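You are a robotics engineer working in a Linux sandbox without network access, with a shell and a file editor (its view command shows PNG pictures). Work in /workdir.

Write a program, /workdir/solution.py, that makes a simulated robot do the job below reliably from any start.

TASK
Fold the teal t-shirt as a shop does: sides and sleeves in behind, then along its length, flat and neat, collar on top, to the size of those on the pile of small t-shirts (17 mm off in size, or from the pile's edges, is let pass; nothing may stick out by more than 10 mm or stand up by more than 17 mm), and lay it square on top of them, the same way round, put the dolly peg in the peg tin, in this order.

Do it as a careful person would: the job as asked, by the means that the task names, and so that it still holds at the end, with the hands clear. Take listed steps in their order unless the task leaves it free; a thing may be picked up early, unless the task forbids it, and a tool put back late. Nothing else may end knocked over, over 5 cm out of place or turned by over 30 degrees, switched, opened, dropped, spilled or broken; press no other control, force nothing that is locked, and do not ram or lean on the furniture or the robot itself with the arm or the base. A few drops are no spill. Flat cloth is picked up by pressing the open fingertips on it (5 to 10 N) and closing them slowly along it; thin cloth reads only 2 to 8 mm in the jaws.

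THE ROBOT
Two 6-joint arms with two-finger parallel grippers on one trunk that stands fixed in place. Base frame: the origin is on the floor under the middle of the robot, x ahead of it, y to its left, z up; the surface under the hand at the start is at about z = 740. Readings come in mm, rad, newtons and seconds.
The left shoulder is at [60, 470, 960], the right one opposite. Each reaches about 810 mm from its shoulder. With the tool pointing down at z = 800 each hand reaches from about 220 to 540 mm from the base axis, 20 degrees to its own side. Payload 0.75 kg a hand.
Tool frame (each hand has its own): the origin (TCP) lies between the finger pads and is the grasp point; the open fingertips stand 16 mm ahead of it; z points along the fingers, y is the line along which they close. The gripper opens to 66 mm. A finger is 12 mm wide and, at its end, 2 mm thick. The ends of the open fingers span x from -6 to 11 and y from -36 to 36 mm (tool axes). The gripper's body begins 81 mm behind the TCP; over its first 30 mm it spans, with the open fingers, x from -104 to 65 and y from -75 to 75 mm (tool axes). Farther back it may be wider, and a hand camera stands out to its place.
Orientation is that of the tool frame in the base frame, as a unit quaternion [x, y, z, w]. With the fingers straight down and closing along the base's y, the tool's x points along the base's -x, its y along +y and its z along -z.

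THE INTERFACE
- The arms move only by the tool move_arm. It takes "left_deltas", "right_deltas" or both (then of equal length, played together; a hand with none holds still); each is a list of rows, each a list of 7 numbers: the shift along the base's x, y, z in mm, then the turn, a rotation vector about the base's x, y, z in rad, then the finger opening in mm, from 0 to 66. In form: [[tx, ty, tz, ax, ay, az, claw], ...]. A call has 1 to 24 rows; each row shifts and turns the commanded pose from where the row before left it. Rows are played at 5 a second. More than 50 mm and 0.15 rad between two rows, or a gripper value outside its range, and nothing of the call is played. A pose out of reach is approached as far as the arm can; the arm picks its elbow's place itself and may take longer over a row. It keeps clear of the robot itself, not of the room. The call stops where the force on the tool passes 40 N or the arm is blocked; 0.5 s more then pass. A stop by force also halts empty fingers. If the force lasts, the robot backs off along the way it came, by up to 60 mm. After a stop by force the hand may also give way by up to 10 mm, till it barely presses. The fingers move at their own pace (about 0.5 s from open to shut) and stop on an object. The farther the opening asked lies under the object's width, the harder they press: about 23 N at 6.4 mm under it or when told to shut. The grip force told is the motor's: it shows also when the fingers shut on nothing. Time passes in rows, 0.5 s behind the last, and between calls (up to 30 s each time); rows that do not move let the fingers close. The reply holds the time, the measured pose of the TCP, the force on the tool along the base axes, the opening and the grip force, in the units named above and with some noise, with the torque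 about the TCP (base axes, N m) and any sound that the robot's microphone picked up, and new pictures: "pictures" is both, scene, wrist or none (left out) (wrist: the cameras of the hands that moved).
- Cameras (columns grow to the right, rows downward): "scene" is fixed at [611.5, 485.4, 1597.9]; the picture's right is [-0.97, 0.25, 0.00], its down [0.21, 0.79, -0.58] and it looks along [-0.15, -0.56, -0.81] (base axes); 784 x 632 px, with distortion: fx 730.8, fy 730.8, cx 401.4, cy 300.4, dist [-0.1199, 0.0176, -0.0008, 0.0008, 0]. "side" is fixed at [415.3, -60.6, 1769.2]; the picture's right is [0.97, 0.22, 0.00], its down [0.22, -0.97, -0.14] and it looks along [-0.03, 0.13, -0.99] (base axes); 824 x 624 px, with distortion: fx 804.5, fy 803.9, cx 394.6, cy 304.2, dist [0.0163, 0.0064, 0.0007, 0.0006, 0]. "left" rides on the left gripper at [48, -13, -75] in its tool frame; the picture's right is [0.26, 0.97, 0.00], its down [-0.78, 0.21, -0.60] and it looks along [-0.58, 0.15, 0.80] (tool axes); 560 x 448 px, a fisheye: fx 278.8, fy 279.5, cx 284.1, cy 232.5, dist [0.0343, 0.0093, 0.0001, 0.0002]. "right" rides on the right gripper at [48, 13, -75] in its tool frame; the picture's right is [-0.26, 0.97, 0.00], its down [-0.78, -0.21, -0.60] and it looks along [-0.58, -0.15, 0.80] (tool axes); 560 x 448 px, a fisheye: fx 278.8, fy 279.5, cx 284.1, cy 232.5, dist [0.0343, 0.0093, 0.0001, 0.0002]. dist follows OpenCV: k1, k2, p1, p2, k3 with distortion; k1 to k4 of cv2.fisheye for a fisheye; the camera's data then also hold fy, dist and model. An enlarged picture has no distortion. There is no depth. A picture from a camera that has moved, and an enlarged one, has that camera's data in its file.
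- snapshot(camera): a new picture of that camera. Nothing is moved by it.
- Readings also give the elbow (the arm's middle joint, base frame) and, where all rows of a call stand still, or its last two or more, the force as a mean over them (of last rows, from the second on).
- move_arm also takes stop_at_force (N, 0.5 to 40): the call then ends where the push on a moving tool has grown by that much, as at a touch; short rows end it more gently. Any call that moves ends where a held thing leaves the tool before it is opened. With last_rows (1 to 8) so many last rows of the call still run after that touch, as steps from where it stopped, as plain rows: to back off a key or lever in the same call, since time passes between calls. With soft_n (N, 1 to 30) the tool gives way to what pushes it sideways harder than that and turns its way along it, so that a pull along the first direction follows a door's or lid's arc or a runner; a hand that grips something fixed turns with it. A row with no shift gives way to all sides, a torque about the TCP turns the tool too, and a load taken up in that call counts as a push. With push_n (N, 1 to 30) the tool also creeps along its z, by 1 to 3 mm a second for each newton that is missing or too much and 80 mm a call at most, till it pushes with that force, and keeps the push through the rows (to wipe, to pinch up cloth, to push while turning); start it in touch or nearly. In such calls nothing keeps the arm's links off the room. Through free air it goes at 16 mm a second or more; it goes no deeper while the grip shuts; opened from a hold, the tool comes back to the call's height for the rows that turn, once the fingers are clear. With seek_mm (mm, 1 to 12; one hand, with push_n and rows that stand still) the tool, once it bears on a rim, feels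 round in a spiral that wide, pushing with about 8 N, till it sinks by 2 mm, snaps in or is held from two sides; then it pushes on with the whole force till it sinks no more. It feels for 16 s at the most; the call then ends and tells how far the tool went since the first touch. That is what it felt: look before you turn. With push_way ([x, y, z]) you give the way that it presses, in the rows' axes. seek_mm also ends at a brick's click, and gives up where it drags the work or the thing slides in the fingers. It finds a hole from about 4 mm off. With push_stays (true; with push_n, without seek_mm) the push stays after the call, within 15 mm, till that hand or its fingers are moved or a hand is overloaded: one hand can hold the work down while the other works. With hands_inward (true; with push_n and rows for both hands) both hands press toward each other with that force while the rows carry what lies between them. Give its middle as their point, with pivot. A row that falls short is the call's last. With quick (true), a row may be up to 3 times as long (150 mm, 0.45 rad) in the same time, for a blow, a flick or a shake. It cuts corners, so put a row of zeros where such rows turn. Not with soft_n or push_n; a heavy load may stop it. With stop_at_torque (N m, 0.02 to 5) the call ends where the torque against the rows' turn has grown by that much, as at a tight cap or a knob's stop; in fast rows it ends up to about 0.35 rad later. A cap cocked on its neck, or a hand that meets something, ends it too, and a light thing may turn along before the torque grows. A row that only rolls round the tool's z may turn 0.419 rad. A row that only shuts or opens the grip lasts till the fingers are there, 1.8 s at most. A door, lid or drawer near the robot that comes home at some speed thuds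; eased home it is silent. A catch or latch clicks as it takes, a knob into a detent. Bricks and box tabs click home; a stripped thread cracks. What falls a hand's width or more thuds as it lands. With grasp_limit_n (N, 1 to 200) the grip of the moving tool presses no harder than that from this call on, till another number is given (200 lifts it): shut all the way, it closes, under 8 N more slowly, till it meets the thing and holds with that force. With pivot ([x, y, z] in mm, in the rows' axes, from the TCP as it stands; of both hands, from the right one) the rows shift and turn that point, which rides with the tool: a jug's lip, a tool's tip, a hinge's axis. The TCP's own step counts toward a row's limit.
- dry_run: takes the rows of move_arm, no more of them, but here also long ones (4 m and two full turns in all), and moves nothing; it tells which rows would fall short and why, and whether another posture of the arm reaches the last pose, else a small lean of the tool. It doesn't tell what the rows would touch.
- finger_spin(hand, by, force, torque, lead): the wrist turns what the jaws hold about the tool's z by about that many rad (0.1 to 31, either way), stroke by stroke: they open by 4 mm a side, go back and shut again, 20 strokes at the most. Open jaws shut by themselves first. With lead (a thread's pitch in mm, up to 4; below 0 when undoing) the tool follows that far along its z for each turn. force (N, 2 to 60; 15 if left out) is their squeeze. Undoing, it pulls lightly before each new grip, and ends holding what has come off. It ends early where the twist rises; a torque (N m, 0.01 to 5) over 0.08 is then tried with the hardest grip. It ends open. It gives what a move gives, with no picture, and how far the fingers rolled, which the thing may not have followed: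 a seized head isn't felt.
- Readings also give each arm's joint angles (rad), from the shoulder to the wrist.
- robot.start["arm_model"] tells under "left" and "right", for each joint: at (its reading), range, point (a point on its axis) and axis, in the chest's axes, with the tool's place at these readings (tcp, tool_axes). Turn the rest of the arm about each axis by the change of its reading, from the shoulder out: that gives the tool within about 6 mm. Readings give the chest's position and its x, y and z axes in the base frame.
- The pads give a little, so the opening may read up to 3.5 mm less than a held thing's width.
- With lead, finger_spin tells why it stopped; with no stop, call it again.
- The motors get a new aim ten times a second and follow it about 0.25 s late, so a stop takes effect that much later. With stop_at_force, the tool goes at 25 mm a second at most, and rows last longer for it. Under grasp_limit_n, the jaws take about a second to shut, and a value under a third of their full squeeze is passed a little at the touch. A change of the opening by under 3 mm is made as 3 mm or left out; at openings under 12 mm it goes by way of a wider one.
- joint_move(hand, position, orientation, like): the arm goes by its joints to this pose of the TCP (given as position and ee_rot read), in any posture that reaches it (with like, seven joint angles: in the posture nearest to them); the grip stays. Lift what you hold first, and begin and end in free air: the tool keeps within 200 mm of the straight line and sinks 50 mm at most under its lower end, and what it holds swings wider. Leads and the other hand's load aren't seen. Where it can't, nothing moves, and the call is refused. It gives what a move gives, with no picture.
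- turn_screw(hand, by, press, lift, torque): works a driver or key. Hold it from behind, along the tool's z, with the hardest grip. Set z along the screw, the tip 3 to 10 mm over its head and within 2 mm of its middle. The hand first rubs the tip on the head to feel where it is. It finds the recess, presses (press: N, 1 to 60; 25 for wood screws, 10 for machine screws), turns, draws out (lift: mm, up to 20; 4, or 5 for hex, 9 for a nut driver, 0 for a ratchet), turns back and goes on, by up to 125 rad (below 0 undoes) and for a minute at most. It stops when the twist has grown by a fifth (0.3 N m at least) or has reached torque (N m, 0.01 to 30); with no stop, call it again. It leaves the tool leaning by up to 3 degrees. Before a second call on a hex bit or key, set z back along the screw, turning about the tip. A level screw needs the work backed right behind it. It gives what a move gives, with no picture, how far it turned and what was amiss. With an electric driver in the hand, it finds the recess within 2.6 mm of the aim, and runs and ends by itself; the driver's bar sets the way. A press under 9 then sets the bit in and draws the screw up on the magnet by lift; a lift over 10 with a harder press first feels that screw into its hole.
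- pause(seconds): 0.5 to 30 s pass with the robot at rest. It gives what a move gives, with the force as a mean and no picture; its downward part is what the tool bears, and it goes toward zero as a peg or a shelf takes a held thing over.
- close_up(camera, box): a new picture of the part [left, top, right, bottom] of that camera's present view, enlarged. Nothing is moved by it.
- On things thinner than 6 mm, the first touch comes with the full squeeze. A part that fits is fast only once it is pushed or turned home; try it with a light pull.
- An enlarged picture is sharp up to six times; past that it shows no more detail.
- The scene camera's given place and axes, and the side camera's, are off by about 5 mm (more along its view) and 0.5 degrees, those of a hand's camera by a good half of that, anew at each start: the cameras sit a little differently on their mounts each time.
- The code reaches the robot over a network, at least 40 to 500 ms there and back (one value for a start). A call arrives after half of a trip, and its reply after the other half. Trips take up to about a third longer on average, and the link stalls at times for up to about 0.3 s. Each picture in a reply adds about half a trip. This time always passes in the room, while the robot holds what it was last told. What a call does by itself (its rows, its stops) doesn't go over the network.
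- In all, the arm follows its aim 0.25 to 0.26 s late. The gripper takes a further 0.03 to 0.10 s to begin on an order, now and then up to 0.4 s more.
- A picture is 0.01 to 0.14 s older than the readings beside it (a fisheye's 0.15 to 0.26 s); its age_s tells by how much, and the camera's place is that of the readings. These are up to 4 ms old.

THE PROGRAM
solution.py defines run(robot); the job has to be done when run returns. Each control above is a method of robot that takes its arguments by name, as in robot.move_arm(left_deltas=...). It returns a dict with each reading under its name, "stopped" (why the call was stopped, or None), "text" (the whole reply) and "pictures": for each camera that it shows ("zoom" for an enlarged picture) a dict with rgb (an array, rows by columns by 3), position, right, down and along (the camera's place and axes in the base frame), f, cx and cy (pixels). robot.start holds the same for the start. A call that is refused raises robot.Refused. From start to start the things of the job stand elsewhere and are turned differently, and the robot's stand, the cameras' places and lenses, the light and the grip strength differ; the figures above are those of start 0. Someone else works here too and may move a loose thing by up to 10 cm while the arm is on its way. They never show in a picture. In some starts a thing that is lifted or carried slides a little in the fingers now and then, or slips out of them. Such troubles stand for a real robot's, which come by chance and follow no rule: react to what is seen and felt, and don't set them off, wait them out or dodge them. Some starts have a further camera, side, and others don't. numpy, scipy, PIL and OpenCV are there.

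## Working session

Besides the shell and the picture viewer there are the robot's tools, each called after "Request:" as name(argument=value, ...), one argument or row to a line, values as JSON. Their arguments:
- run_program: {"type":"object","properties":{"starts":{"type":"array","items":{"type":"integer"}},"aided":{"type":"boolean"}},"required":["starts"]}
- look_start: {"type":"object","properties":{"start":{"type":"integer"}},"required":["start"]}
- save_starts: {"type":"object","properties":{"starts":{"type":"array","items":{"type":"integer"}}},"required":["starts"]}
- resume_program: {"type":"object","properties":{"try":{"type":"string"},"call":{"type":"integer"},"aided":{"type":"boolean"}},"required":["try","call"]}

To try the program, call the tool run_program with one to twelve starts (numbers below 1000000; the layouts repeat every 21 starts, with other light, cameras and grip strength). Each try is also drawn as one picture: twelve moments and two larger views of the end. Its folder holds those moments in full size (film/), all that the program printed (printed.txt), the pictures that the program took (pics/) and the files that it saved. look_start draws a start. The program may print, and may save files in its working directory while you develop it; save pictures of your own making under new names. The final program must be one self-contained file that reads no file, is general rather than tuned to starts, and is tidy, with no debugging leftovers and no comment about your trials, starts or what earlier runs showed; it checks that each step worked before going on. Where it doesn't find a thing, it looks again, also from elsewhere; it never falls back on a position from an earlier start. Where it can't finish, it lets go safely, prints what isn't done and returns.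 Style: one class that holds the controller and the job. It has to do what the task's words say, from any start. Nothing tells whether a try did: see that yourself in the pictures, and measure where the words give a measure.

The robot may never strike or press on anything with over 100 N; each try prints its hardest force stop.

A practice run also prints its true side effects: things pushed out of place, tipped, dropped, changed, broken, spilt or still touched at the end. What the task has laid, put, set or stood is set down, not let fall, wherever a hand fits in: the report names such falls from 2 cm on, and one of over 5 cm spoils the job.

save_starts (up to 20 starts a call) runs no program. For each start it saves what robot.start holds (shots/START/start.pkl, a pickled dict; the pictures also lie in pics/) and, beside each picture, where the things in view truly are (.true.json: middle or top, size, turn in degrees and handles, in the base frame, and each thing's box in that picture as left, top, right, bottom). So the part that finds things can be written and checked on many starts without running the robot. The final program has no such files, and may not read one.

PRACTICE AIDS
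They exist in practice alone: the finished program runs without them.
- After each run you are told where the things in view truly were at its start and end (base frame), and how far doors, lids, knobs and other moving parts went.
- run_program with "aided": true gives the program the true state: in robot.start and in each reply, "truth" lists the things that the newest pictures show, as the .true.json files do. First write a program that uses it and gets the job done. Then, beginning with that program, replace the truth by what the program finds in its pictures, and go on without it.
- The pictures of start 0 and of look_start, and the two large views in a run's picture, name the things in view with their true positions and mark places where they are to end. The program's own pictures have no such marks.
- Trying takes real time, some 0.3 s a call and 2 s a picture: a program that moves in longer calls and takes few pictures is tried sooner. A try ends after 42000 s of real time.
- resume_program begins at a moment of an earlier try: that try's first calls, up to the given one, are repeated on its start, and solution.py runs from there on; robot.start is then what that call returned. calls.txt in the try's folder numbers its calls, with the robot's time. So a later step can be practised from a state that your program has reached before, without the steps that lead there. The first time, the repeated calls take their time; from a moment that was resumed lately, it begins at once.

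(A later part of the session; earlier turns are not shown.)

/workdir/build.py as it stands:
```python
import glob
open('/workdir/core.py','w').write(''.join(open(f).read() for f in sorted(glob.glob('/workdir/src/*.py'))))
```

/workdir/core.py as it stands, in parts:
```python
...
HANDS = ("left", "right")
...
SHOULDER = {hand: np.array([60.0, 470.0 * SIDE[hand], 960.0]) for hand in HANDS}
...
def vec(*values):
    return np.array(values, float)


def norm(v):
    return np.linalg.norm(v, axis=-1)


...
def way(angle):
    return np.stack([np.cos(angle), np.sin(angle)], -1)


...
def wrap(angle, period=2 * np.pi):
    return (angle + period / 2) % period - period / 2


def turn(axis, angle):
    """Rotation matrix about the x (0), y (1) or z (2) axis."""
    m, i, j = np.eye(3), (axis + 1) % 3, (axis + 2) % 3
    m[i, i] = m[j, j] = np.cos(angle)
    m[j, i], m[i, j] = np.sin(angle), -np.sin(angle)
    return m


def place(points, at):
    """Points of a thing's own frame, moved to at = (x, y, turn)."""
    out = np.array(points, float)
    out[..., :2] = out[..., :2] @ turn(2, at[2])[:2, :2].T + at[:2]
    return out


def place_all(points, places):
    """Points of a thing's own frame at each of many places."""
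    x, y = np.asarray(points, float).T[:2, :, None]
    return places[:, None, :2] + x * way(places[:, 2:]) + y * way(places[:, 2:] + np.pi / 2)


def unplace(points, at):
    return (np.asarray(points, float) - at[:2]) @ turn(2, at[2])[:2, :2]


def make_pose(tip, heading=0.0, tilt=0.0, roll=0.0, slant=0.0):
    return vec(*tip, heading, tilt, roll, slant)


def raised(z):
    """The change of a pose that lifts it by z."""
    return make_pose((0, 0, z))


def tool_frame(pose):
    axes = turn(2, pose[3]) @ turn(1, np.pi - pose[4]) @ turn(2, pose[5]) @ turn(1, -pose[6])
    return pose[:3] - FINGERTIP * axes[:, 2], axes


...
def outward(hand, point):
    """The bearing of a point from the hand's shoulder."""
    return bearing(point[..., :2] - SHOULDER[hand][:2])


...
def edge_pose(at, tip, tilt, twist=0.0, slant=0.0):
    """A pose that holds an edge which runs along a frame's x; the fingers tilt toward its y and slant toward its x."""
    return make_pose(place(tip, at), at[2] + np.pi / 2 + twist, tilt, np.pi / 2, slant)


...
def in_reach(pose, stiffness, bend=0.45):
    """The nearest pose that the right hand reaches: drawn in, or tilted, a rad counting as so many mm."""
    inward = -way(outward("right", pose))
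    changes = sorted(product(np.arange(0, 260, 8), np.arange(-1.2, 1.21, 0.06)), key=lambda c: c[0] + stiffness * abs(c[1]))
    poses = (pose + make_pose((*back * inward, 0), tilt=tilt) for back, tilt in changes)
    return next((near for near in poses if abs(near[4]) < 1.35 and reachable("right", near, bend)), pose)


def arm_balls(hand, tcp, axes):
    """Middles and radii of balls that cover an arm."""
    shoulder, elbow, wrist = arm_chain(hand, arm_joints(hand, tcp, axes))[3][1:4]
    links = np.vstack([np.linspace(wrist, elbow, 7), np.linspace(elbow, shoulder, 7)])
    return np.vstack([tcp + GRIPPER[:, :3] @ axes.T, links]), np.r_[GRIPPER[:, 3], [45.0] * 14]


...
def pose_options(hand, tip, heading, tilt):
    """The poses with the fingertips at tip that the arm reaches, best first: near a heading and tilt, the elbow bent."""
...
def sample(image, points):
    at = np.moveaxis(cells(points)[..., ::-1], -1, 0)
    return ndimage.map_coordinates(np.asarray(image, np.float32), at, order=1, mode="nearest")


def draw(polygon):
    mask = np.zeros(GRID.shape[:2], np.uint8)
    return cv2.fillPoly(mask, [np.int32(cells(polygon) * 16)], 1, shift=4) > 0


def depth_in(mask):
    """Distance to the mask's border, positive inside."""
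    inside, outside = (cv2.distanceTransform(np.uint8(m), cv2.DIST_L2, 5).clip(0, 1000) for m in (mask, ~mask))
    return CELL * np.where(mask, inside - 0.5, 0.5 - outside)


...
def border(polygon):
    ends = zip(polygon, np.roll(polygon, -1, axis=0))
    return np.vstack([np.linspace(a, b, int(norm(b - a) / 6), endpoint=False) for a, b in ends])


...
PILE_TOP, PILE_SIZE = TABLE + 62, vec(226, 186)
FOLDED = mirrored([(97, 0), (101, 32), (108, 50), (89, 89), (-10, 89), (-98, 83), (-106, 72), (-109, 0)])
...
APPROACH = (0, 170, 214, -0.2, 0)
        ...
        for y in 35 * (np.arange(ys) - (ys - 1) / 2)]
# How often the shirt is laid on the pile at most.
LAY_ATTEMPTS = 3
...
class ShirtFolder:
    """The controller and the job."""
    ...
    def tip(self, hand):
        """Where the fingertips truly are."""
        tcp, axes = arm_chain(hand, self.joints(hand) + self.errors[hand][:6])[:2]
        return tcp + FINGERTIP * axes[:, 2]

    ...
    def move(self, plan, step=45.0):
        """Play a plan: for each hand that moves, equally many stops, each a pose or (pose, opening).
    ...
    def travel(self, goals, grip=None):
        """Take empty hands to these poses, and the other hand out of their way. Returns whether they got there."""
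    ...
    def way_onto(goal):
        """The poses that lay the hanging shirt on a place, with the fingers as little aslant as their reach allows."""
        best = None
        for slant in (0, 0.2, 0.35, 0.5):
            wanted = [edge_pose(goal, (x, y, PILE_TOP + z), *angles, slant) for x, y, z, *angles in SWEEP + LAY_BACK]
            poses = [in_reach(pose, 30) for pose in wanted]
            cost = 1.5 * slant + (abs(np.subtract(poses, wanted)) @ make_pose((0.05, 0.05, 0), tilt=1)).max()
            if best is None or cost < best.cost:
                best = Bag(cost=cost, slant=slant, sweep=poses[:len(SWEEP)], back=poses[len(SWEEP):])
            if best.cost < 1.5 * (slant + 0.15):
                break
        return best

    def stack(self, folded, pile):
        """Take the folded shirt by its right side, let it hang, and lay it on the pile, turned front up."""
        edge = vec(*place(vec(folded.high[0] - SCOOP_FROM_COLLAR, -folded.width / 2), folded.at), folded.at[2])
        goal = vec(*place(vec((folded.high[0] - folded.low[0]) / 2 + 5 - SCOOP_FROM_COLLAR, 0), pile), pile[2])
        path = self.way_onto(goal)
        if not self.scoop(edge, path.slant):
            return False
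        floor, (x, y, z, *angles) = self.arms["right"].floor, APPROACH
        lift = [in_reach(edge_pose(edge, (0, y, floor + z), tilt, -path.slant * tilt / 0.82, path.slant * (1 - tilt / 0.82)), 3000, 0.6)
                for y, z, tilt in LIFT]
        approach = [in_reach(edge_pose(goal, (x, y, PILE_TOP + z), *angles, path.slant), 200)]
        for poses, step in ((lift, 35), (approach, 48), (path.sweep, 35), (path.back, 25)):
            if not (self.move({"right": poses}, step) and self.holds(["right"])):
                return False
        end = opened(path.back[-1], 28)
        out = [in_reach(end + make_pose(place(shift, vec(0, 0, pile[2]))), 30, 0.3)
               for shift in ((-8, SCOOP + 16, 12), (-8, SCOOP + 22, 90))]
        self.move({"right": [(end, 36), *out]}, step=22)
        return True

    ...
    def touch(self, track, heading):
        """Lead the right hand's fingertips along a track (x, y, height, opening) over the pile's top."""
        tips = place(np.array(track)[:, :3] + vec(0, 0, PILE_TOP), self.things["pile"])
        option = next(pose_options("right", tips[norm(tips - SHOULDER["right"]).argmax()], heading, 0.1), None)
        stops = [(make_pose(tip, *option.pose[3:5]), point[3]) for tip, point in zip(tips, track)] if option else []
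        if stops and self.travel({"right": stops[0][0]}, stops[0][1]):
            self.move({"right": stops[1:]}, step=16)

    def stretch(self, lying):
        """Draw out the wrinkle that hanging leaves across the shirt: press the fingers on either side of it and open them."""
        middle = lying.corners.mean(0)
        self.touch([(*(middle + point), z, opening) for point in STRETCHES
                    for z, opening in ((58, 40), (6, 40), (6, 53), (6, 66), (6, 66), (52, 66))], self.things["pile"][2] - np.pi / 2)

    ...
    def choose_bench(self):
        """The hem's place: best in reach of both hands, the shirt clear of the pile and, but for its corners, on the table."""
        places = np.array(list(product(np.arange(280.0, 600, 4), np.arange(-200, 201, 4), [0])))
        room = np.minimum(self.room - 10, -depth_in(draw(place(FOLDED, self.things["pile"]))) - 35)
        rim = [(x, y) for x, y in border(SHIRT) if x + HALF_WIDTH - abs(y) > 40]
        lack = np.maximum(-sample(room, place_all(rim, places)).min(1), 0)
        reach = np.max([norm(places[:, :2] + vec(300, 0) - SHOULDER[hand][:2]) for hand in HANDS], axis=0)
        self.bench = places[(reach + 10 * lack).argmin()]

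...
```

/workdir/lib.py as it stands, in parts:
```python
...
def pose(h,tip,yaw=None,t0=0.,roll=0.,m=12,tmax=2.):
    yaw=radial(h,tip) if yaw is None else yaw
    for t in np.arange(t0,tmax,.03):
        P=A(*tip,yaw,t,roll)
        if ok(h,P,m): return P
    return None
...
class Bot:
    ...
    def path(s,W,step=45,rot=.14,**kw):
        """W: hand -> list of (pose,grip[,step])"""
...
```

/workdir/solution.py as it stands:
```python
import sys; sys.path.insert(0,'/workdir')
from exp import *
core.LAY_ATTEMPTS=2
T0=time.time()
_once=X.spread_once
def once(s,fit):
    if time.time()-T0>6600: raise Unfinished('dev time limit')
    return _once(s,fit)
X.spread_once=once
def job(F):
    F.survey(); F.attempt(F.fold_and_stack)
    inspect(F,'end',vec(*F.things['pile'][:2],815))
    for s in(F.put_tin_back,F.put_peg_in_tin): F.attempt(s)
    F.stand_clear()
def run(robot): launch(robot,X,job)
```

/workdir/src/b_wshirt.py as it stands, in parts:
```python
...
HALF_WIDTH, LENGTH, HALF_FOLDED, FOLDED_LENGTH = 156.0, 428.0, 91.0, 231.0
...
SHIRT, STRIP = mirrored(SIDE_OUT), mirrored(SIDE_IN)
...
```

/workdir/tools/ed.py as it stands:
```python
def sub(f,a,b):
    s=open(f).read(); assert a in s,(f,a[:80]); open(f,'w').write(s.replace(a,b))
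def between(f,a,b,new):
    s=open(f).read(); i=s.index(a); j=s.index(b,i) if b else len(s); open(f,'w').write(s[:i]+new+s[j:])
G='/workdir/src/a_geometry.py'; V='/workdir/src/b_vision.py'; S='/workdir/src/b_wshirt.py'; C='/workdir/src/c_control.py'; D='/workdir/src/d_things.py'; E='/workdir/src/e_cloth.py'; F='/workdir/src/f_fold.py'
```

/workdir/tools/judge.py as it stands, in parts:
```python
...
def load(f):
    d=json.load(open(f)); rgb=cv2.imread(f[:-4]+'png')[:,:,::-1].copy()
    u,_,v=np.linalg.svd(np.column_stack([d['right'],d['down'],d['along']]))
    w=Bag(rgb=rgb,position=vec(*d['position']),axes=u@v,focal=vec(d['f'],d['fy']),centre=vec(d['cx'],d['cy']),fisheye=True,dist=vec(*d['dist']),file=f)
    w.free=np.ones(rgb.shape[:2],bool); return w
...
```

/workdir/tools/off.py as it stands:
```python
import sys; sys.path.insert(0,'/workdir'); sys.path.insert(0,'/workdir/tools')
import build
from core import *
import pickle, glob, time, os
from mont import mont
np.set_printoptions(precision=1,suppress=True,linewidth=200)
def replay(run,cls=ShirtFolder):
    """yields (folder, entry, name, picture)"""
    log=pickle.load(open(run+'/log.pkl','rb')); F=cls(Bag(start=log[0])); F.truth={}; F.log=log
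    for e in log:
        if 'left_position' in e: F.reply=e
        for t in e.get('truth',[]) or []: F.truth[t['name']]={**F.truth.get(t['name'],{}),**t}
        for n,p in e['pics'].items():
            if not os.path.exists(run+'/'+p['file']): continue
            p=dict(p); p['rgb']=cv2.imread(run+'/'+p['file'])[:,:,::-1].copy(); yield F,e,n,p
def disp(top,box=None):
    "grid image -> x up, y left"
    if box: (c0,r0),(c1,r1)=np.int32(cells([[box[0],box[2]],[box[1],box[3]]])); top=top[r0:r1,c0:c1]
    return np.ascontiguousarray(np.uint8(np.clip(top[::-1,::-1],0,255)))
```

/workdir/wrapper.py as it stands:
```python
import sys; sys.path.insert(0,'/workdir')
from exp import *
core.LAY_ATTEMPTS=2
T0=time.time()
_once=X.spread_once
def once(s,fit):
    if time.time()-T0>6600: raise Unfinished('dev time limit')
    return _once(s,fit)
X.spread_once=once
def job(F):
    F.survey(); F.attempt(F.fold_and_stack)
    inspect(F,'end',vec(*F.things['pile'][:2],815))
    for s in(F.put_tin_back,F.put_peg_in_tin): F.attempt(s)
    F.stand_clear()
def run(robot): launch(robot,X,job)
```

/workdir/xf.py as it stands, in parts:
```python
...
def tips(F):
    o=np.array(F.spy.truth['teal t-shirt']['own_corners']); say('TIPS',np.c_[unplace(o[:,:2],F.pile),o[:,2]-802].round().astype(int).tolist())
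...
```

View /workdir/a.png

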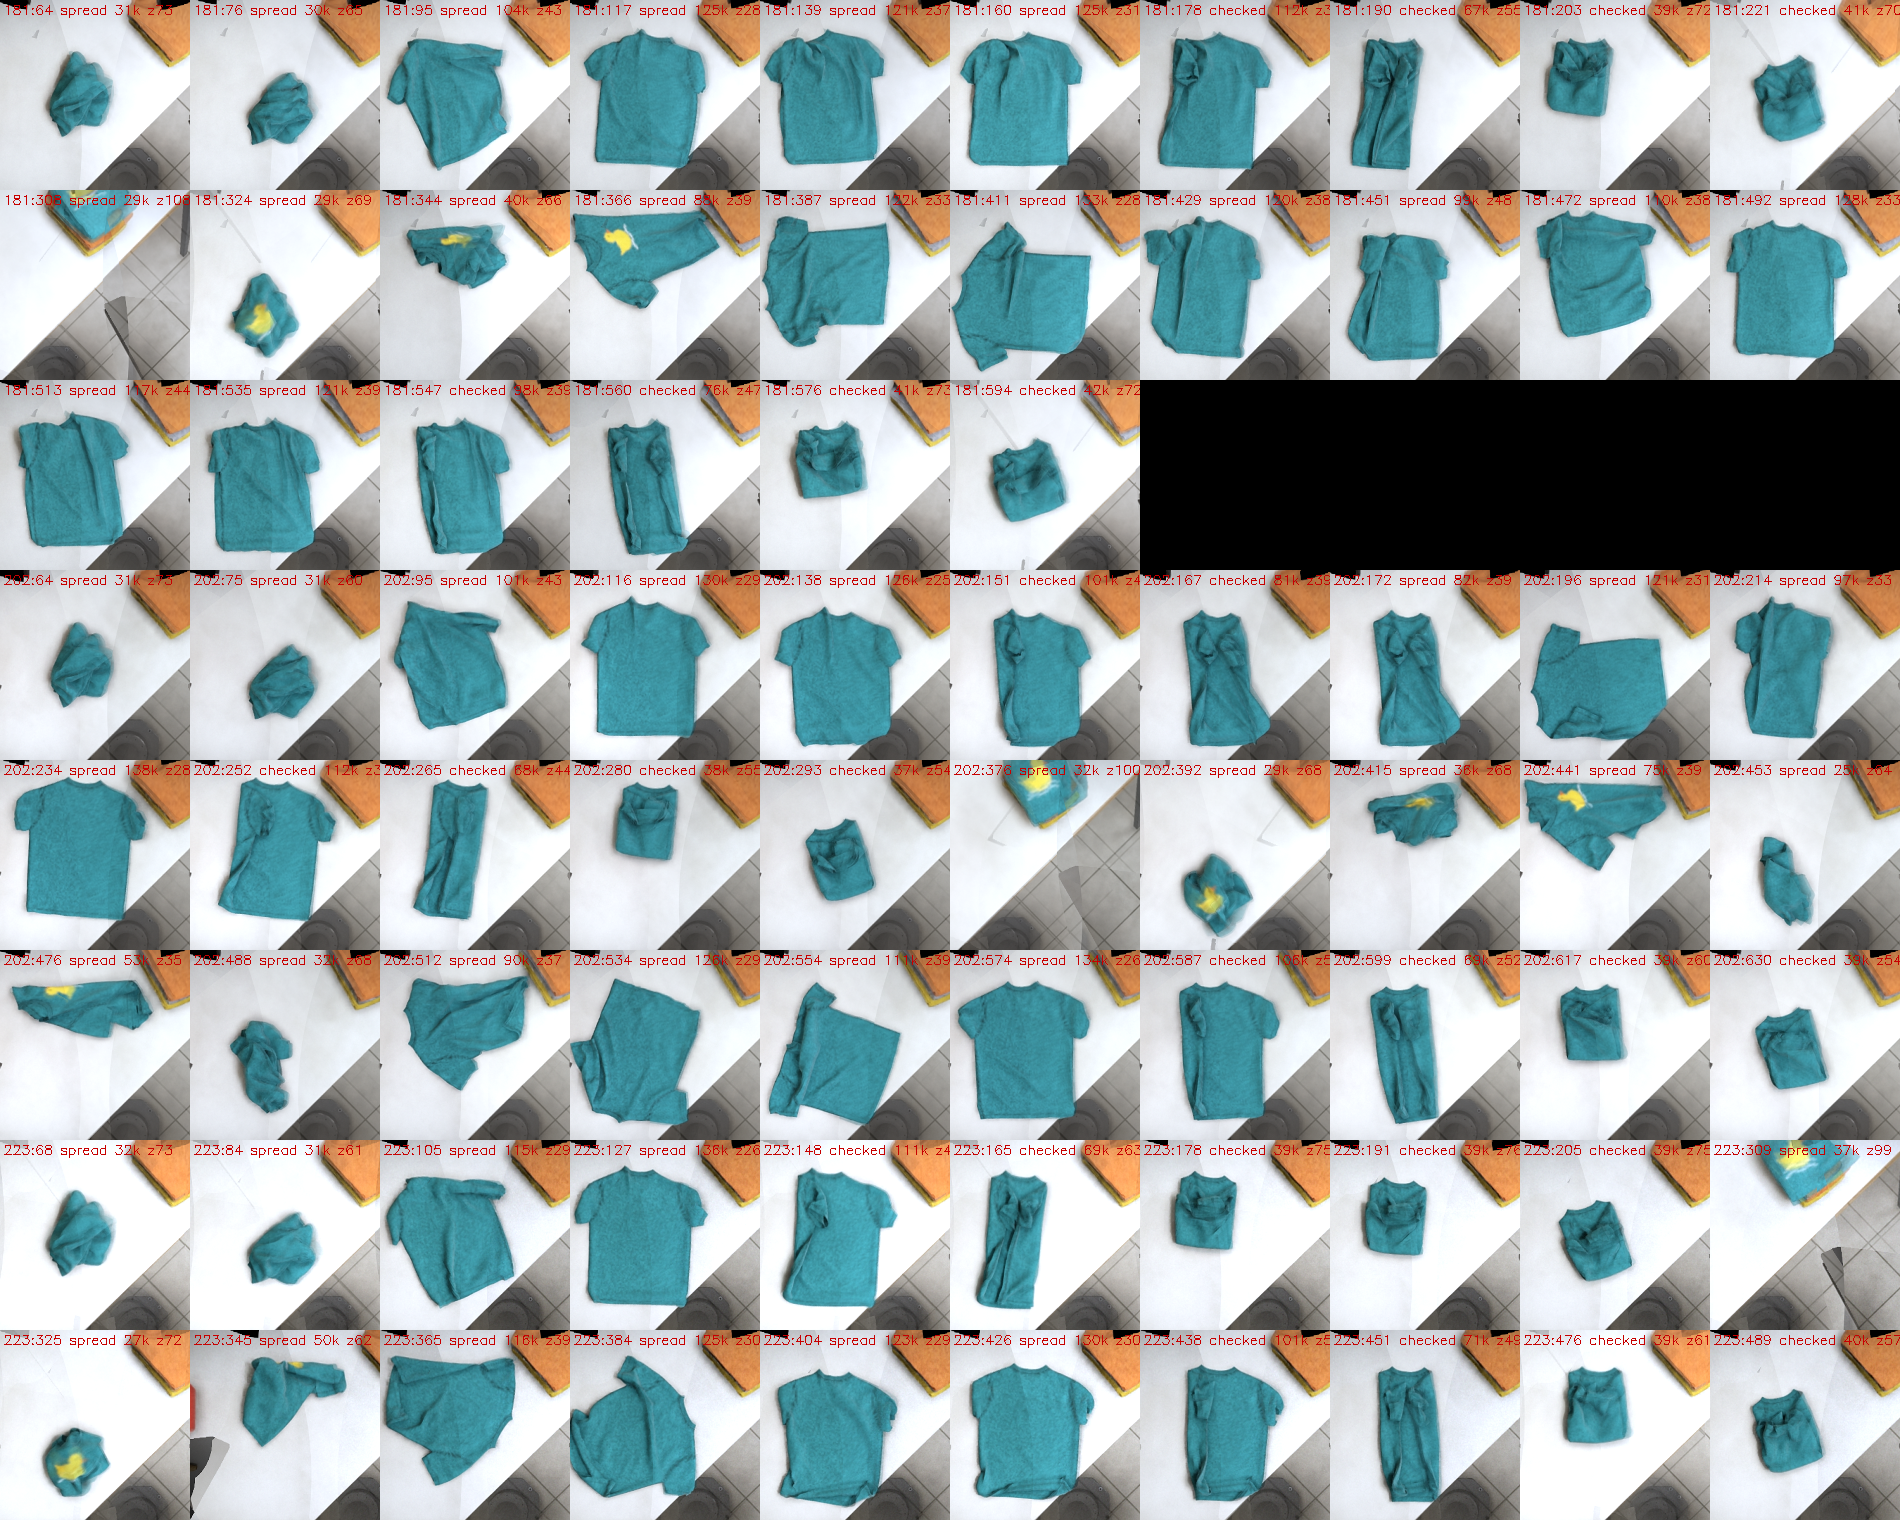

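```bash
cd /workdir; cat > /tmp/t.py <<'EOF'
from off import *
L=pickle.load(open('layouts.pkl','rb'))
for k in L:
    l=L[k]; out=[]
    for ch in (40,25,10,-1):
        places = np.array(list(product(np.arange(280.0, 600, 4), np.arange(-200, 201, 4), [0])))
        room = np.minimum(l.room - 10, -depth_in(draw(place(FOLDED, l.things["pile"]))) - 35)
        rim = [(x, y) for x, y in border(SHIRT) if x + HALF_WIDTH - abs(y) > ch]
        lack = np.maximum(-sample(room, place_all(rim, places)).min(1), 0)
        reach = np.max([norm(places[:, :2] + vec(300, 0) - SHOULDER[hand][:2]) for hand in HANDS], axis=0)
        out.append(places[(reach + 10 * lack).argmin()][:2])
    p=l.things['pile']; print(k,*out,'pile',p[:2],round(np.degrees(wrap(p[2],np.pi))),round(norm(p[:2]-SHOULDER['right'][:2])))
for z in (1,6,47,60):
    print(z,[ (r,round(o.pose[4],2)) for r in range(730,840,10) for o in [next(pose_options('right',vec(60+r,-470,PILE_TOP+z),0,.1),None)] if o])
EOF
PYTHONPATH=$PYTHONPATH:/workdir/tools python /tmp/t.py; grep -n "def smoothing_stroke" -A22 src/b_wshirt.py;  grep -n "def corner_offsets" -A22 src/b_wshirt.py
```

```text
0 [292.   0.] [292.   0.] [292.   0.] [292.   0.] pile [ 527.6 -533.5] 30 472
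1 [280.   0.] [280.   0.] [280.   0.] [280.   0.] pile [ 369.6 -685. ] -5 377
2 [280.   0.] [280.   0.] [280.   0.] [280.   0.] pile [ 365.5 -731. ] -25 402
3 [292.   0.] [292.   0.] [292.   0.] [292.   0.] pile [ 551.4 -648.3] 31 523
4 [280.   0.] [280.   0.] [280.   0.] [280.   0.] pile [ 461.6 -584.7] 25 418
5 [280.   0.] [280.   0.] [280.   0.] [280.   0.] pile [ 508.9 -668.7] 22 491
6 [280.   0.] [280.   0.] [280.   0.] [280.   0.] pile [ 533.4 -505.5] -19 475
7 [280.   0.] [280.   0.] [280.   0.] [280.   0.] pile [ 499.8 -618.5] 24 464
8 [284.   0.] [284.   0.] [284.   0.] [284.   0.] pile [ 535.6 -686.8] 1 523
9 [280.   0.] [280.   0.] [280.   0.] [280.   0.] pile [ 512.1 -641.5] -27 484
10 [280.   0.] [280.   0.] [280.   0.] [280.   0.] pile [ 371.8 -622.4] 21 347
11 [280.   0.] [280.   0.] [280.   0.] [280.   0.] pile [ 485.7 -647.4] -8 461
12 [280.   0.] [280.   0.] [280.   0.] [280.   0.] pile [ 524.  -569.9] 22 475
13 [296.  68.] [304.  72.] [312.  80.] [316.  88.] pile [ 724.7 -253.4] 40 699
14 [280.   0.] [280.   0.] [280.   0.] [280.   0.] pile [ 432.3 -631.8] 8 406
15 [280.   0.] [280.   0.] [280.   0.] [280.   0.] pile [ 453.  -594.3] 16 412
16 [280.   0.] [280.   0.] [280.   0.] [280.   0.] pile [ 430.7 -752.8] 24 466
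17 [288.   0.] [288.   0.] [288.   0.] [288.   0.] pile [ 606.1 -602.7] 21 562
18 [280.   0.] [280.   0.] [280.   0.] [280.   0.] pile [ 359.8 -629.1] 23 339
19 [280.   0.] [280.   0.] [280.   0.] [280.   0.] pile [ 535.3 -493.9] 6 476
20 [280.   0.] [280.   0.] [280.   0.] [280.   0.] pile [ 349.9 -706.7] 6 374
1 [(730, np.float64(0.8)), (740, np.float64(0.86)), (750, np.float64(0.92))]
6 [(730, np.float64(0.82)), (740, np.float64(0.88)), (750, np.float64(0.94))]
47 [(730, np.float64(0.84)), (740, np.float64(0.9)), (750, np.float64(0.96)), (760, np.float64(0.96)), (770, np.float64(1.02))]
60 [(730, np.float64(0.87)), (740, np.float64(0.93)), (750, np.float64(0.93)), (760, np.float64(0.99)), (770, np.float64(0.99))]
91:def smoothing_stroke(offsets):
92-    """Start and end of a stroke that draws out the corner which falls most short of its place; None if none does."""
93-    short = np.maximum(-offsets * QUARTERS, 0)
94-    worst = norm(short).argmax()
95-    if norm(short[worst]) < 5:
96-        return None
97-    pull = 0.6 * short[worst] * QUARTERS[worst] - 0.4 * offsets[worst]
98-    stroke = unit(pull) * min(0.9 * norm(pull) + STROKE_SLACK, 45) - STROKE_DRIFT
99-    end = QUARTERS[worst] * vec(62, 50) + stroke * min(0.5, 20 / norm(stroke))
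100-    return end - stroke, end
101-
102-
84:def corner_offsets(cloth, at, goal):
85-    """How far the folded shirt's corners lie from their places at a goal; what sticks out of it counts half."""
86-    points, local = QUARTERS * vec(90, 80), unplace(cloth.outline, goal)
87-    offsets = unplace(place(points, at), goal) - points
88-    return offsets + ((local.min(0) + local.max(0)) / 2 - offsets.mean(0)) / 2
89-
90-
91-def smoothing_stroke(offsets):
92-    """Start and end of a stroke that draws out the corner which falls most short of its place; None if none does."""
93-    short = np.maximum(-offsets * QUARTERS, 0)
94-    worst = norm(short).argmax()
95-    if norm(short[worst]) < 5:
96-        return None
97-    pull = 0.6 * short[worst] * QUARTERS[worst] - 0.4 * offsets[worst]
98-    stroke = unit(pull) * min(0.9 * norm(pull) + STROKE_SLACK, 45) - STROKE_DRIFT
99-    end = QUARTERS[worst] * vec(62, 50) + stroke * min(0.5, 20 / norm(stroke))
100-    return end - stroke, end
101-
102-
```

```bash
cd /workdir; cat > /tmp/e.py <<'EOF'
import sys; sys.path.insert(0,'tools')
from ed import *
sub(F,"if x + HALF_WIDTH - abs(y) > 40]","if x + HALF_WIDTH - abs(y) > 18]")
sub(F,"""        option = next(pose_options("right", tips[norm""","""        for tip in tips:
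            tip[:2] -= way(outward("right", tip)) * max(norm((tip - SHOULDER["right"])[:2]) - TOUCH_REACH, 0)
        option = next(pose_options("right", tips[norm""")
sub(F,"along a track (x, y, height, opening) over the pile's top.","along a track (x, y, height, opening) over the pile's top, as far as they reach.")
sub(F,"""            poses = [in_reach(pose, 30) for pose in wanted]
""","""            poses = [leaning(pose, 30) for pose in wanted]
""")
sub(F,"approach = [in_reach(edge_pose(goal, (x, y, PILE_TOP + z), *angles, path.slant), 200)]","approach = [leaning(edge_pose(goal, (x, y, PILE_TOP + z), *angles, path.slant), 200)]")
sub(G,"def arm_balls(",'''def leaning(pose, stiffness):
    """The pose in reach, and lower the more the fingers have to lean back for it: cloth then stands off from their tips."""
    return in_reach(pose - raised(24 * max(pose[4] - in_reach(pose, stiffness)[4], 0)), stiffness)


def arm_balls(''')
sub(C,"# How often the shirt is laid","# How far from its shoulder the right hand can touch the pile's top.\nTOUCH_REACH = 745.0\n# How often the shirt is laid")
EOF
python /tmp/e.py && python build.py && sed -i 's/core.LAY_ATTEMPTS=2/core.LAY_ATTEMPTS=1/; s/T0>6600/T0>4200/' wrapper.py && cp wrapper.py solution.py && (time PYTHONPATH=$PYTHONPATH:/workdir:/workdir/tools timeout 560 python tools/dry.py 13 0 3 17) 2>&1 | cut -c1-330 | tail -30
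cat > /tmp/t.py <<'EOF'
from off import *
np.set_printoptions(precision=2)
pile=vec(729,-243,.7); goal=vec(*place(vec(16,0),pile),pile[2]); t=time.time()
p=ShirtFolder.way_onto(goal); print(time.time()-t)
x,y,z,*a=APPROACH
for q in [leaning(edge_pose(goal,(x,y,PILE_TOP+z),*a,p.slant),200)]+p.sweep+p.back: print(unplace(q[:2],goal),round(q[2]-PILE_TOP),q[3:], tool_frame(q)[1][:,2]@turn(2,.7))
EOF
PYTHONPATH=$PYTHONPATH:/workdir/tools python /tmp/t.py
```

```text
JOINT right [ 716.5 -314.9  816.5] [ 0.3 -0.5  1.  -0.7  0.3  0.8] [ 0.3 -0.5  1.1 -1.8  0.2  1.9]
JOINT right [ 720.5 -313.7  895.1] [ 0.3 -0.6  1.  -0.6  0.4  0.7] [ 0.3 -0.6  1.1 -1.4  0.2  1.6]
JOINT right [ 722.6 -330.5  905.1] [ 0.3 -0.6  1.1 -1.4  0.2  1.6] [ 0.3 -0.6  1.  -0.6  0.3  0.7]
JOINT right [ 706.5 -354.2  892.7] [ 0.2 -0.7  1.2 -0.9  0.2  1. ] [ 0.2 -0.7  1.3 -1.8  0.2  1.9]
JOINT right [ 708.4 -354.6  875.1] [ 0.2 -0.7  1.3 -1.8  0.2  1.9] [ 0.2 -0.7  1.2 -0.8  0.2  0.9]
JOINT right [ 701.5 -350.4  815.9] [ 0.2 -0.6  1.2 -1.1  0.2  1.2] [ 0.2 -0.6  1.3 -2.2  0.2  2.3]
JOINT right [ 708.5 -352.1  845. ] [ 0.2 -0.6  1.3 -2.2  0.2  2.3] [ 0.2 -0.6  1.2 -1.   0.2  1.2]
JOINT right [ 705.6 -349.3  892.7] [ 0.2 -0.7  1.2 -0.8  0.2  0.9] [ 0.2 -0.7  1.3 -1.8  0.2  1.9]
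JOINT right [ 704.5 -344.9  891.2] [ 0.2 -0.7  1.3 -1.8  0.2  1.9] [ 0.2 -0.7  1.2 -0.9  0.2  1. ]
JOINT right [ 694.  -334.6  889.5] [ 0.3 -0.7  1.2 -1.   0.2  1.2] [ 0.3 -0.7  1.3 -1.9  0.2  2.1]
JOINT right [ 687.9 -324.4  878.1] [ 0.3 -0.7  1.3 -1.8  0.2  2. ] [ 0.3 -0.7  1.2 -1.   0.2  1.2]
JOINT right [ 681.4 -325.2  838.9] [ 0.3 -0.6  1.2 -1.1  0.2  1.2] [ 0.3 -0.6  1.3 -1.9  0.2  2. ]
JOINT right [ 689.4 -325.7  878.6] [ 0.3 -0.7  1.3 -1.9  0.2  2.1] [ 0.3 -0.7  1.2 -1.1  0.2  1.2]
JOINT right [ 682.8 -322.5  891.1] [ 0.3 -0.7  1.3 -1.   0.2  1.2] [ 0.3 -0.7  1.3 -1.9  0.2  2. ]
13 16s drag@59 lay@82 lay@113 side@142 side@158 hem@193 slide@209 stack slant 0.5 [-0.9 -1.  -0.9 -0.9 -1.2 -1.1 -1.1] -1.07@247 end 414
0 12s lay@51 lay@83 side@104 side@120 hem@154 slide@169 stack slant 0.0 [-0.2 -0.2 -0.4 -0.9 -1.2 -1.2 -1.2] -1.25@208 end 361
3 26s drag@51 lay@83 lay@115 side@136 side@152 hem@186 slide@201 stack slant 0.0 [-0.3 -0.4 -0.4 -0.9 -1.2 -1.2 -1.2] -1.25@240 end 415
17 14s drag@45 lay@75 lay@107 side@128 side@144 hem@180 slide@194 stack slant 0.0 [-0.4 -0.6 -0.5 -0.9 -1.2 -1.2 -1.2] -1.25@234 end 395

real	1m8.226s
user	1m7.800s
sys	0m0.271s
0.5652854442596436
[-39.67 175.14] 214 [ 2.27 -0.2   1.57  0.5 ] [ 0.48 -0.17 -0.86]
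[ -9. -60.] 184 [ 2.38 -0.98  1.57  0.5 ] [ 0.56 -0.67 -0.49]
[ -15. -128.] 149 [ 2.38 -1.1   1.57  0.5 ] [ 0.56 -0.72 -0.4 ]
[  -5. -109.] 113 [ 2.38 -1.06  1.57  0.5 ] [ 0.56 -0.71 -0.43]
[  6. -45.] 96 [ 2.31 -1.02  1.57  0.5 ] [ 0.51 -0.73 -0.46]
[ 3. 20.] 58 [ 2.23 -1.14  1.57  0.5 ] [ 0.45 -0.82 -0.37]
[-0. 62.] 15 [ 2.21 -0.89  1.57  0.5 ] [ 0.44 -0.71 -0.55]
[ 0. 52.] 13 [ 2.21 -0.89  1.57  0.5 ] [ 0.44 -0.71 -0.55]
```

```bash
cd /workdir; cat > /tmp/e.py <<'EOF'
import sys; sys.path.insert(0,'tools')
from ed import *
between(F,"        stops = [(make_pose(tip, *option.pose[3:5])","    def stretch(","""        if option:
            stops = [(in_reach(make_pose(tip, *option.pose[3:5]), 30, 0.3), point[3]) for tip, point in zip(tips, track)]
            if self.travel({"right": stops[0][0]}, stops[0][1]):
                self.move({"right": stops[1:]}, step=16)

""")
EOF
python /tmp/e.py && python build.py && (time PYTHONPATH=$PYTHONPATH:/workdir:/workdir/tools timeout 560 python tools/dry.py 13 0 17) 2>&1 | cut -c1-330 | tail -30
```

```text
JOINT right [ 693.2 -334.7  891.7] [ 0.3 -0.7  1.2 -1.1  0.2  1.2] [ 0.3 -0.7  1.3 -1.9  0.2  2.1]
13 15s drag@59 lay@82 lay@113 side@142 side@158 hem@193 slide@209 stack slant 0.5 [-0.9 -1.  -0.9 -0.9 -1.2 -1.1 -1.1] -1.07@247 end 411
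0 12s lay@51 lay@83 side@104 side@120 hem@154 slide@169 stack slant 0.0 [-0.2 -0.2 -0.4 -0.9 -1.2 -1.2 -1.2] -1.25@208 end 361
17 14s drag@45 lay@75 lay@107 side@128 side@144 hem@180 slide@194 stack slant 0.0 [-0.4 -0.6 -0.5 -0.9 -1.2 -1.2 -1.2] -1.25@234 end 395

real	0m41.416s
user	0m41.421s
sys	0m0.171s
```

Request:
run_program(
  starts=[244,265,286,307,328,349,206,227,192,197],
  aided=true,
)

```text
start 244: the program ran to its end; ended at 870 s after 367 calls; force stops 0; side effects: none; picture: runs/048_start244/film.png
truly, at the start (base frame, mm): teal t-shirt middle [513.0, 48.0, 766.0], its own corners (two of the hem, then the upper outer ends) [[530.0, 58.0, 741.0], [464.0, 67.0, 741.0], [422.0, 72.0, 745.0], [612.0, 54.0, 741.0]], the middle of its top edge [423.0, 119.0, 741.0], 24% lying open; dolly peg middle [243.0, 97.0, 747.0], turned -139.0 degrees; peg tin top [290.0, 256.0, 744.0], turned -64.0 degrees; peg tin middle [290.0, 256.0, 765.0], turned -64.0 degrees
truly, at the end (base frame, mm): teal t-shirt middle [725.0, -246.0, 808.0], its own corners (two of the hem, then the upper outer ends) [[769.0, -194.0, 818.0], [756.0, -303.0, 804.0], [772.0, -325.0, 749.0], [765.0, -169.0, 815.0]], the middle of its top edge [804.0, -184.0, 804.0], 33% lying open; dolly peg middle [287.0, 255.0, 751.0], turned 116.0 degrees; peg tin top [289.0, 256.0, 744.0], turned -64.0 degrees; peg tin middle [289.0, 256.0, 765.0], turned -64.0 degrees
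Not done (fold and stack): the t-shirt is on the pile, but not as neatly as asked

start 265: the program ran to its end; ended at 879 s after 350 calls; force stops 0; side effects: none; picture: runs/048_start265/film.png
truly, at the start (base frame, mm): teal t-shirt middle [513.0, 48.0, 766.0], its own corners (two of the hem, then the upper outer ends) [[530.0, 58.0, 741.0], [464.0, 67.0, 741.0], [422.0, 72.0, 745.0], [612.0, 54.0, 741.0]], the middle of its top edge [423.0, 119.0, 741.0], 24% lying open; dolly peg middle [243.0, 97.0, 747.0], turned -139.0 degrees; peg tin top [290.0, 256.0, 744.0], turned -64.0 degrees; peg tin middle [290.0, 256.0, 765.0], turned -64.0 degrees
truly, at the end (base frame, mm): teal t-shirt middle [730.0, -241.0, 814.0], its own corners (two of the hem, then the upper outer ends) [[786.0, -200.0, 810.0], [799.0, -263.0, 808.0], [674.0, -237.0, 803.0], [746.0, -180.0, 815.0]], the middle of its top edge [843.0, -194.0, 817.0], 28% lying open; dolly peg middle [287.0, 259.0, 751.0], turned 117.0 degrees; peg tin top [290.0, 258.0, 744.0], turned -64.0 degrees; peg tin middle [290.0, 258.0, 765.0], turned -64.0 degrees
Not done (fold and stack): the t-shirt is on the pile, but not as neatly as asked

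start 286: the program ran to its end; ended at 599 s after 281 calls; force stops 0; side effects: none; picture: runs/048_start286/film.png
truly, at the start (base frame, mm): teal t-shirt middle [513.0, 48.0, 766.0], its own corners (two of the hem, then the upper outer ends) [[530.0, 58.0, 741.0], [464.0, 67.0, 741.0], [422.0, 72.0, 745.0], [612.0, 54.0, 741.0]], the middle of its top edge [423.0, 119.0, 741.0], 24% lying open; dolly peg middle [243.0, 97.0, 747.0], turned -139.0 degrees; peg tin top [290.0, 256.0, 744.0], turned -64.0 degrees; peg tin middle [290.0, 256.0, 765.0], turned -64.0 degrees
truly, at the end (base frame, mm): teal t-shirt middle [729.0, -239.0, 816.0], its own corners (two of the hem, then the upper outer ends) [[809.0, -193.0, 805.0], [757.0, -220.0, 808.0], [706.0, -208.0, 804.0], [716.0, -181.0, 814.0]], the middle of its top edge [820.0, -204.0, 812.0], 24% lying open; dolly peg middle [284.0, 259.0, 751.0], turned 115.0 degrees; peg tin top [288.0, 258.0, 744.0], turned -64.0 degrees; peg tin middle [288.0, 258.0, 765.0], turned -64.0 degrees

start 307: the program ran to its end; ended at 755 s after 325 calls; force stops 0; side effects: none; picture: runs/048_start307/film.png
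truly, at the start (base frame, mm): teal t-shirt middle [513.0, 48.0, 766.0], its own corners (two of the hem, then the upper outer ends) [[530.0, 58.0, 741.0], [464.0, 67.0, 741.0], [422.0, 72.0, 745.0], [612.0, 54.0, 741.0]], the middle of its top edge [423.0, 119.0, 741.0], 24% lying open; dolly peg middle [243.0, 97.0, 747.0], turned -139.0 degrees; peg tin top [290.0, 256.0, 744.0], turned -64.0 degrees; peg tin middle [290.0, 256.0, 765.0], turned -64.0 degrees
truly, at the end (base frame, mm): teal t-shirt middle [729.0, -240.0, 812.0], its own corners (two of the hem, then the upper outer ends) [[795.0, -214.0, 810.0], [811.0, -291.0, 807.0], [739.0, -251.0, 803.0], [761.0, -167.0, 814.0]], the middle of its top edge [812.0, -143.0, 807.0], 32% lying open; dolly peg middle [287.0, 253.0, 751.0], turned 115.0 degrees; peg tin top [287.0, 255.0, 744.0], turned -64.0 degrees; peg tin middle [287.0, 255.0, 765.0], turned -64.0 degrees
Not done (fold and stack): the t-shirt is on the pile, but not as neatly as asked

start 328: the program ran to its end; ended at 737 s after 303 calls; force stops 0; side effects: none; picture: runs/048_start328/film.png
truly, at the start (base frame, mm): teal t-shirt middle [513.0, 48.0, 766.0], its own corners (two of the hem, then the upper outer ends) [[530.0, 58.0, 741.0], [464.0, 67.0, 741.0], [422.0, 72.0, 745.0], [612.0, 54.0, 741.0]], the middle of its top edge [423.0, 119.0, 741.0], 24% lying open; dolly peg middle [243.0, 97.0, 747.0], turned -139.0 degrees; peg tin top [290.0, 256.0, 744.0], turned -64.0 degrees; peg tin middle [290.0, 256.0, 765.0], turned -64.0 degrees
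truly, at the end (base frame, mm): teal t-shirt middle [738.0, -250.0, 817.0], its own corners (two of the hem, then the upper outer ends) [[705.0, -213.0, 808.0], [582.0, -264.0, 779.0], [700.0, -183.0, 806.0], [743.0, -180.0, 826.0]], the middle of its top edge [841.0, -185.0, 801.0], 28% lying open; dolly peg middle [286.0, 266.0, 751.0], turned 116.0 degrees; peg tin top [289.0, 262.0, 744.0], turned -64.0 degrees; peg tin middle [289.0, 262.0, 765.0], turned -64.0 degrees
Not done (fold and stack): the t-shirt is on the pile, but not as neatly as asked

start 349: the program ran to its end; ended at 908 s after 341 calls; force stops 0; side effects: none; picture: runs/048_start349/film.png
truly, at the start (base frame, mm): teal t-shirt middle [513.0, 48.0, 766.0], its own corners (two of the hem, then the upper outer ends) [[530.0, 58.0, 741.0], [464.0, 67.0, 741.0], [422.0, 72.0, 745.0], [612.0, 54.0, 741.0]], the middle of its top edge [423.0, 119.0, 741.0], 24% lying open; dolly peg middle [243.0, 97.0, 747.0], turned -139.0 degrees; peg tin top [290.0, 256.0, 744.0], turned -64.0 degrees; peg tin middle [290.0, 256.0, 765.0], turned -64.0 degrees
truly, at the end (base frame, mm): teal t-shirt middle [716.0, -239.0, 810.0], its own corners (two of the hem, then the upper outer ends) [[772.0, -173.0, 804.0], [776.0, -304.0, 806.0], [792.0, -318.0, 746.0], [706.0, -156.0, 820.0]], the middle of its top edge [801.0, -159.0, 813.0], 31% lying open; dolly peg middle [289.0, 257.0, 751.0], turned 117.0 degrees; peg tin top [291.0, 257.0, 744.0], turned -63.0 degrees; peg tin middle [291.0, 257.0, 765.0], turned -63.0 degrees
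Not done (fold and stack): the t-shirt is on the pile, but not as neatly as asked

start 206: the program ran to its end; ended at 687 s after 289 calls; force stops 0; side effects: none; picture: runs/048_start206/film.png
truly, at the start (base frame, mm): teal t-shirt middle [543.0, -212.0, 766.0], its own corners (two of the hem, then the upper outer ends) [[561.0, -217.0, 741.0], [521.0, -164.0, 741.0], [495.0, -130.0, 745.0], [617.0, -278.0, 741.0]], the middle of its top edge [529.0, -98.0, 741.0], 24% lying open; dolly peg middle [365.0, 105.0, 747.0], turned -67.0 degrees; peg tin top [549.0, 50.0, 744.0], turned -90.0 degrees; peg tin middle [549.0, 50.0, 765.0], turned -90.0 degrees
truly, at the end (base frame, mm): teal t-shirt middle [604.0, -595.0, 815.0], its own corners (two of the hem, then the upper outer ends) [[649.0, -549.0, 808.0], [650.0, -570.0, 810.0], [626.0, -518.0, 805.0], [661.0, -631.0, 823.0]], the middle of its top edge [710.0, -550.0, 804.0], 26% lying open; dolly peg middle [547.0, 41.0, 751.0], turned -92.0 degrees; peg tin top [545.0, 47.0, 744.0], turned -91.0 degrees

start 227: the program ran to its end; ended at 542 s after 233 calls; force stops 2, the hardest at 40 N; side effects: none; picture: runs/048_start227/film.png
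truly, at the start (base frame, mm): teal t-shirt middle [543.0, -212.0, 766.0], its own corners (two of the hem, then the upper outer ends) [[561.0, -217.0, 741.0], [521.0, -164.0, 741.0], [495.0, -130.0, 745.0], [617.0, -278.0, 741.0]], the middle of its top edge [529.0, -98.0, 741.0], 24% lying open; dolly peg middle [365.0, 105.0, 747.0], turned -67.0 degrees; peg tin top [549.0, 50.0, 744.0], turned -90.0 degrees; peg tin middle [549.0, 50.0, 765.0], turned -90.0 degrees
truly, at the end (base frame, mm): teal t-shirt middle [600.0, -597.0, 815.0], its own corners (two of the hem, then the upper outer ends) [[661.0, -506.0, 804.0], [675.0, -589.0, 813.0], [615.0, -541.0, 806.0], [614.0, -604.0, 826.0]], the middle of its top edge [700.0, -545.0, 804.0], 27% lying open; dolly peg middle [549.0, 46.0, 751.0], turned -91.0 degrees; peg tin top [546.0, 49.0, 744.0], turned -90.0 degrees

start 192: the program ran to its end; ended at 710 s after 339 calls; force stops 0; side effects: none; picture: runs/048_start192/film.png
truly, at the start (base frame, mm): teal t-shirt middle [487.0, -306.0, 766.0], its own corners (two of the hem, then the upper outer ends) [[503.0, -316.0, 741.0], [483.0, -252.0, 741.0], [469.0, -212.0, 745.0], [536.0, -392.0, 741.0]], the middle of its top edge [512.0, -193.0, 741.0], 24% lying open; dolly peg middle [481.0, -50.0, 747.0], turned -76.0 degrees; peg tin top [475.0, 106.0, 744.0], turned 43.0 degrees; peg tin middle [475.0, 106.0, 765.0], turned 43.0 degrees
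truly, at the end (base frame, mm): teal t-shirt middle [538.0, -652.0, 815.0], its own corners (two of the hem, then the upper outer ends) [[619.0, -619.0, 805.0], [628.0, -639.0, 811.0], [565.0, -598.0, 803.0], [545.0, -602.0, 824.0]], the middle of its top edge [625.0, -595.0, 804.0], 25% lying open; dolly peg middle [477.0, 114.0, 751.0], turned 30.0 degrees; peg tin top [473.0, 112.0, 744.0], turned 32.0 degrees; folded orange t-shirt middle [542.0, -644.0, 792.0], turned -61.0 degrees

start 197: the program ran to its end; ended at 521 s after 237 calls; force stops 0; side effects: none; picture: runs/048_start197/film.png
truly, at the start (base frame, mm): teal t-shirt middle [554.0, -115.0, 766.0], its own corners (two of the hem, then the upper outer ends) [[572.0, -119.0, 741.0], [533.0, -65.0, 741.0], [508.0, -31.0, 745.0], [626.0, -182.0, 741.0]], the middle of its top edge [543.0, 0.0, 741.0], 24% lying open; dolly peg middle [349.0, 39.0, 747.0], turned -44.0 degrees; peg tin top [552.0, 132.0, 744.0], turned -80.0 degrees; peg tin middle [552.0, 132.0, 765.0], turned -80.0 degrees
truly, at the end (base frame, mm): teal t-shirt middle [534.0, -680.0, 815.0], its own corners (two of the hem, then the upper outer ends) [[620.0, -678.0, 807.0], [589.0, -697.0, 810.0], [579.0, -616.0, 803.0], [568.0, -647.0, 823.0]], the middle of its top edge [648.0, -701.0, 805.0], 26% lying open; dolly peg middle [553.0, 131.0, 751.0], turned -78.0 degrees; peg tin top [554.0, 131.0, 744.0], turned -79.0 degrees; folded orange t-shirt middle [549.0, -680.0, 792.0], turned -94.0 degrees
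```

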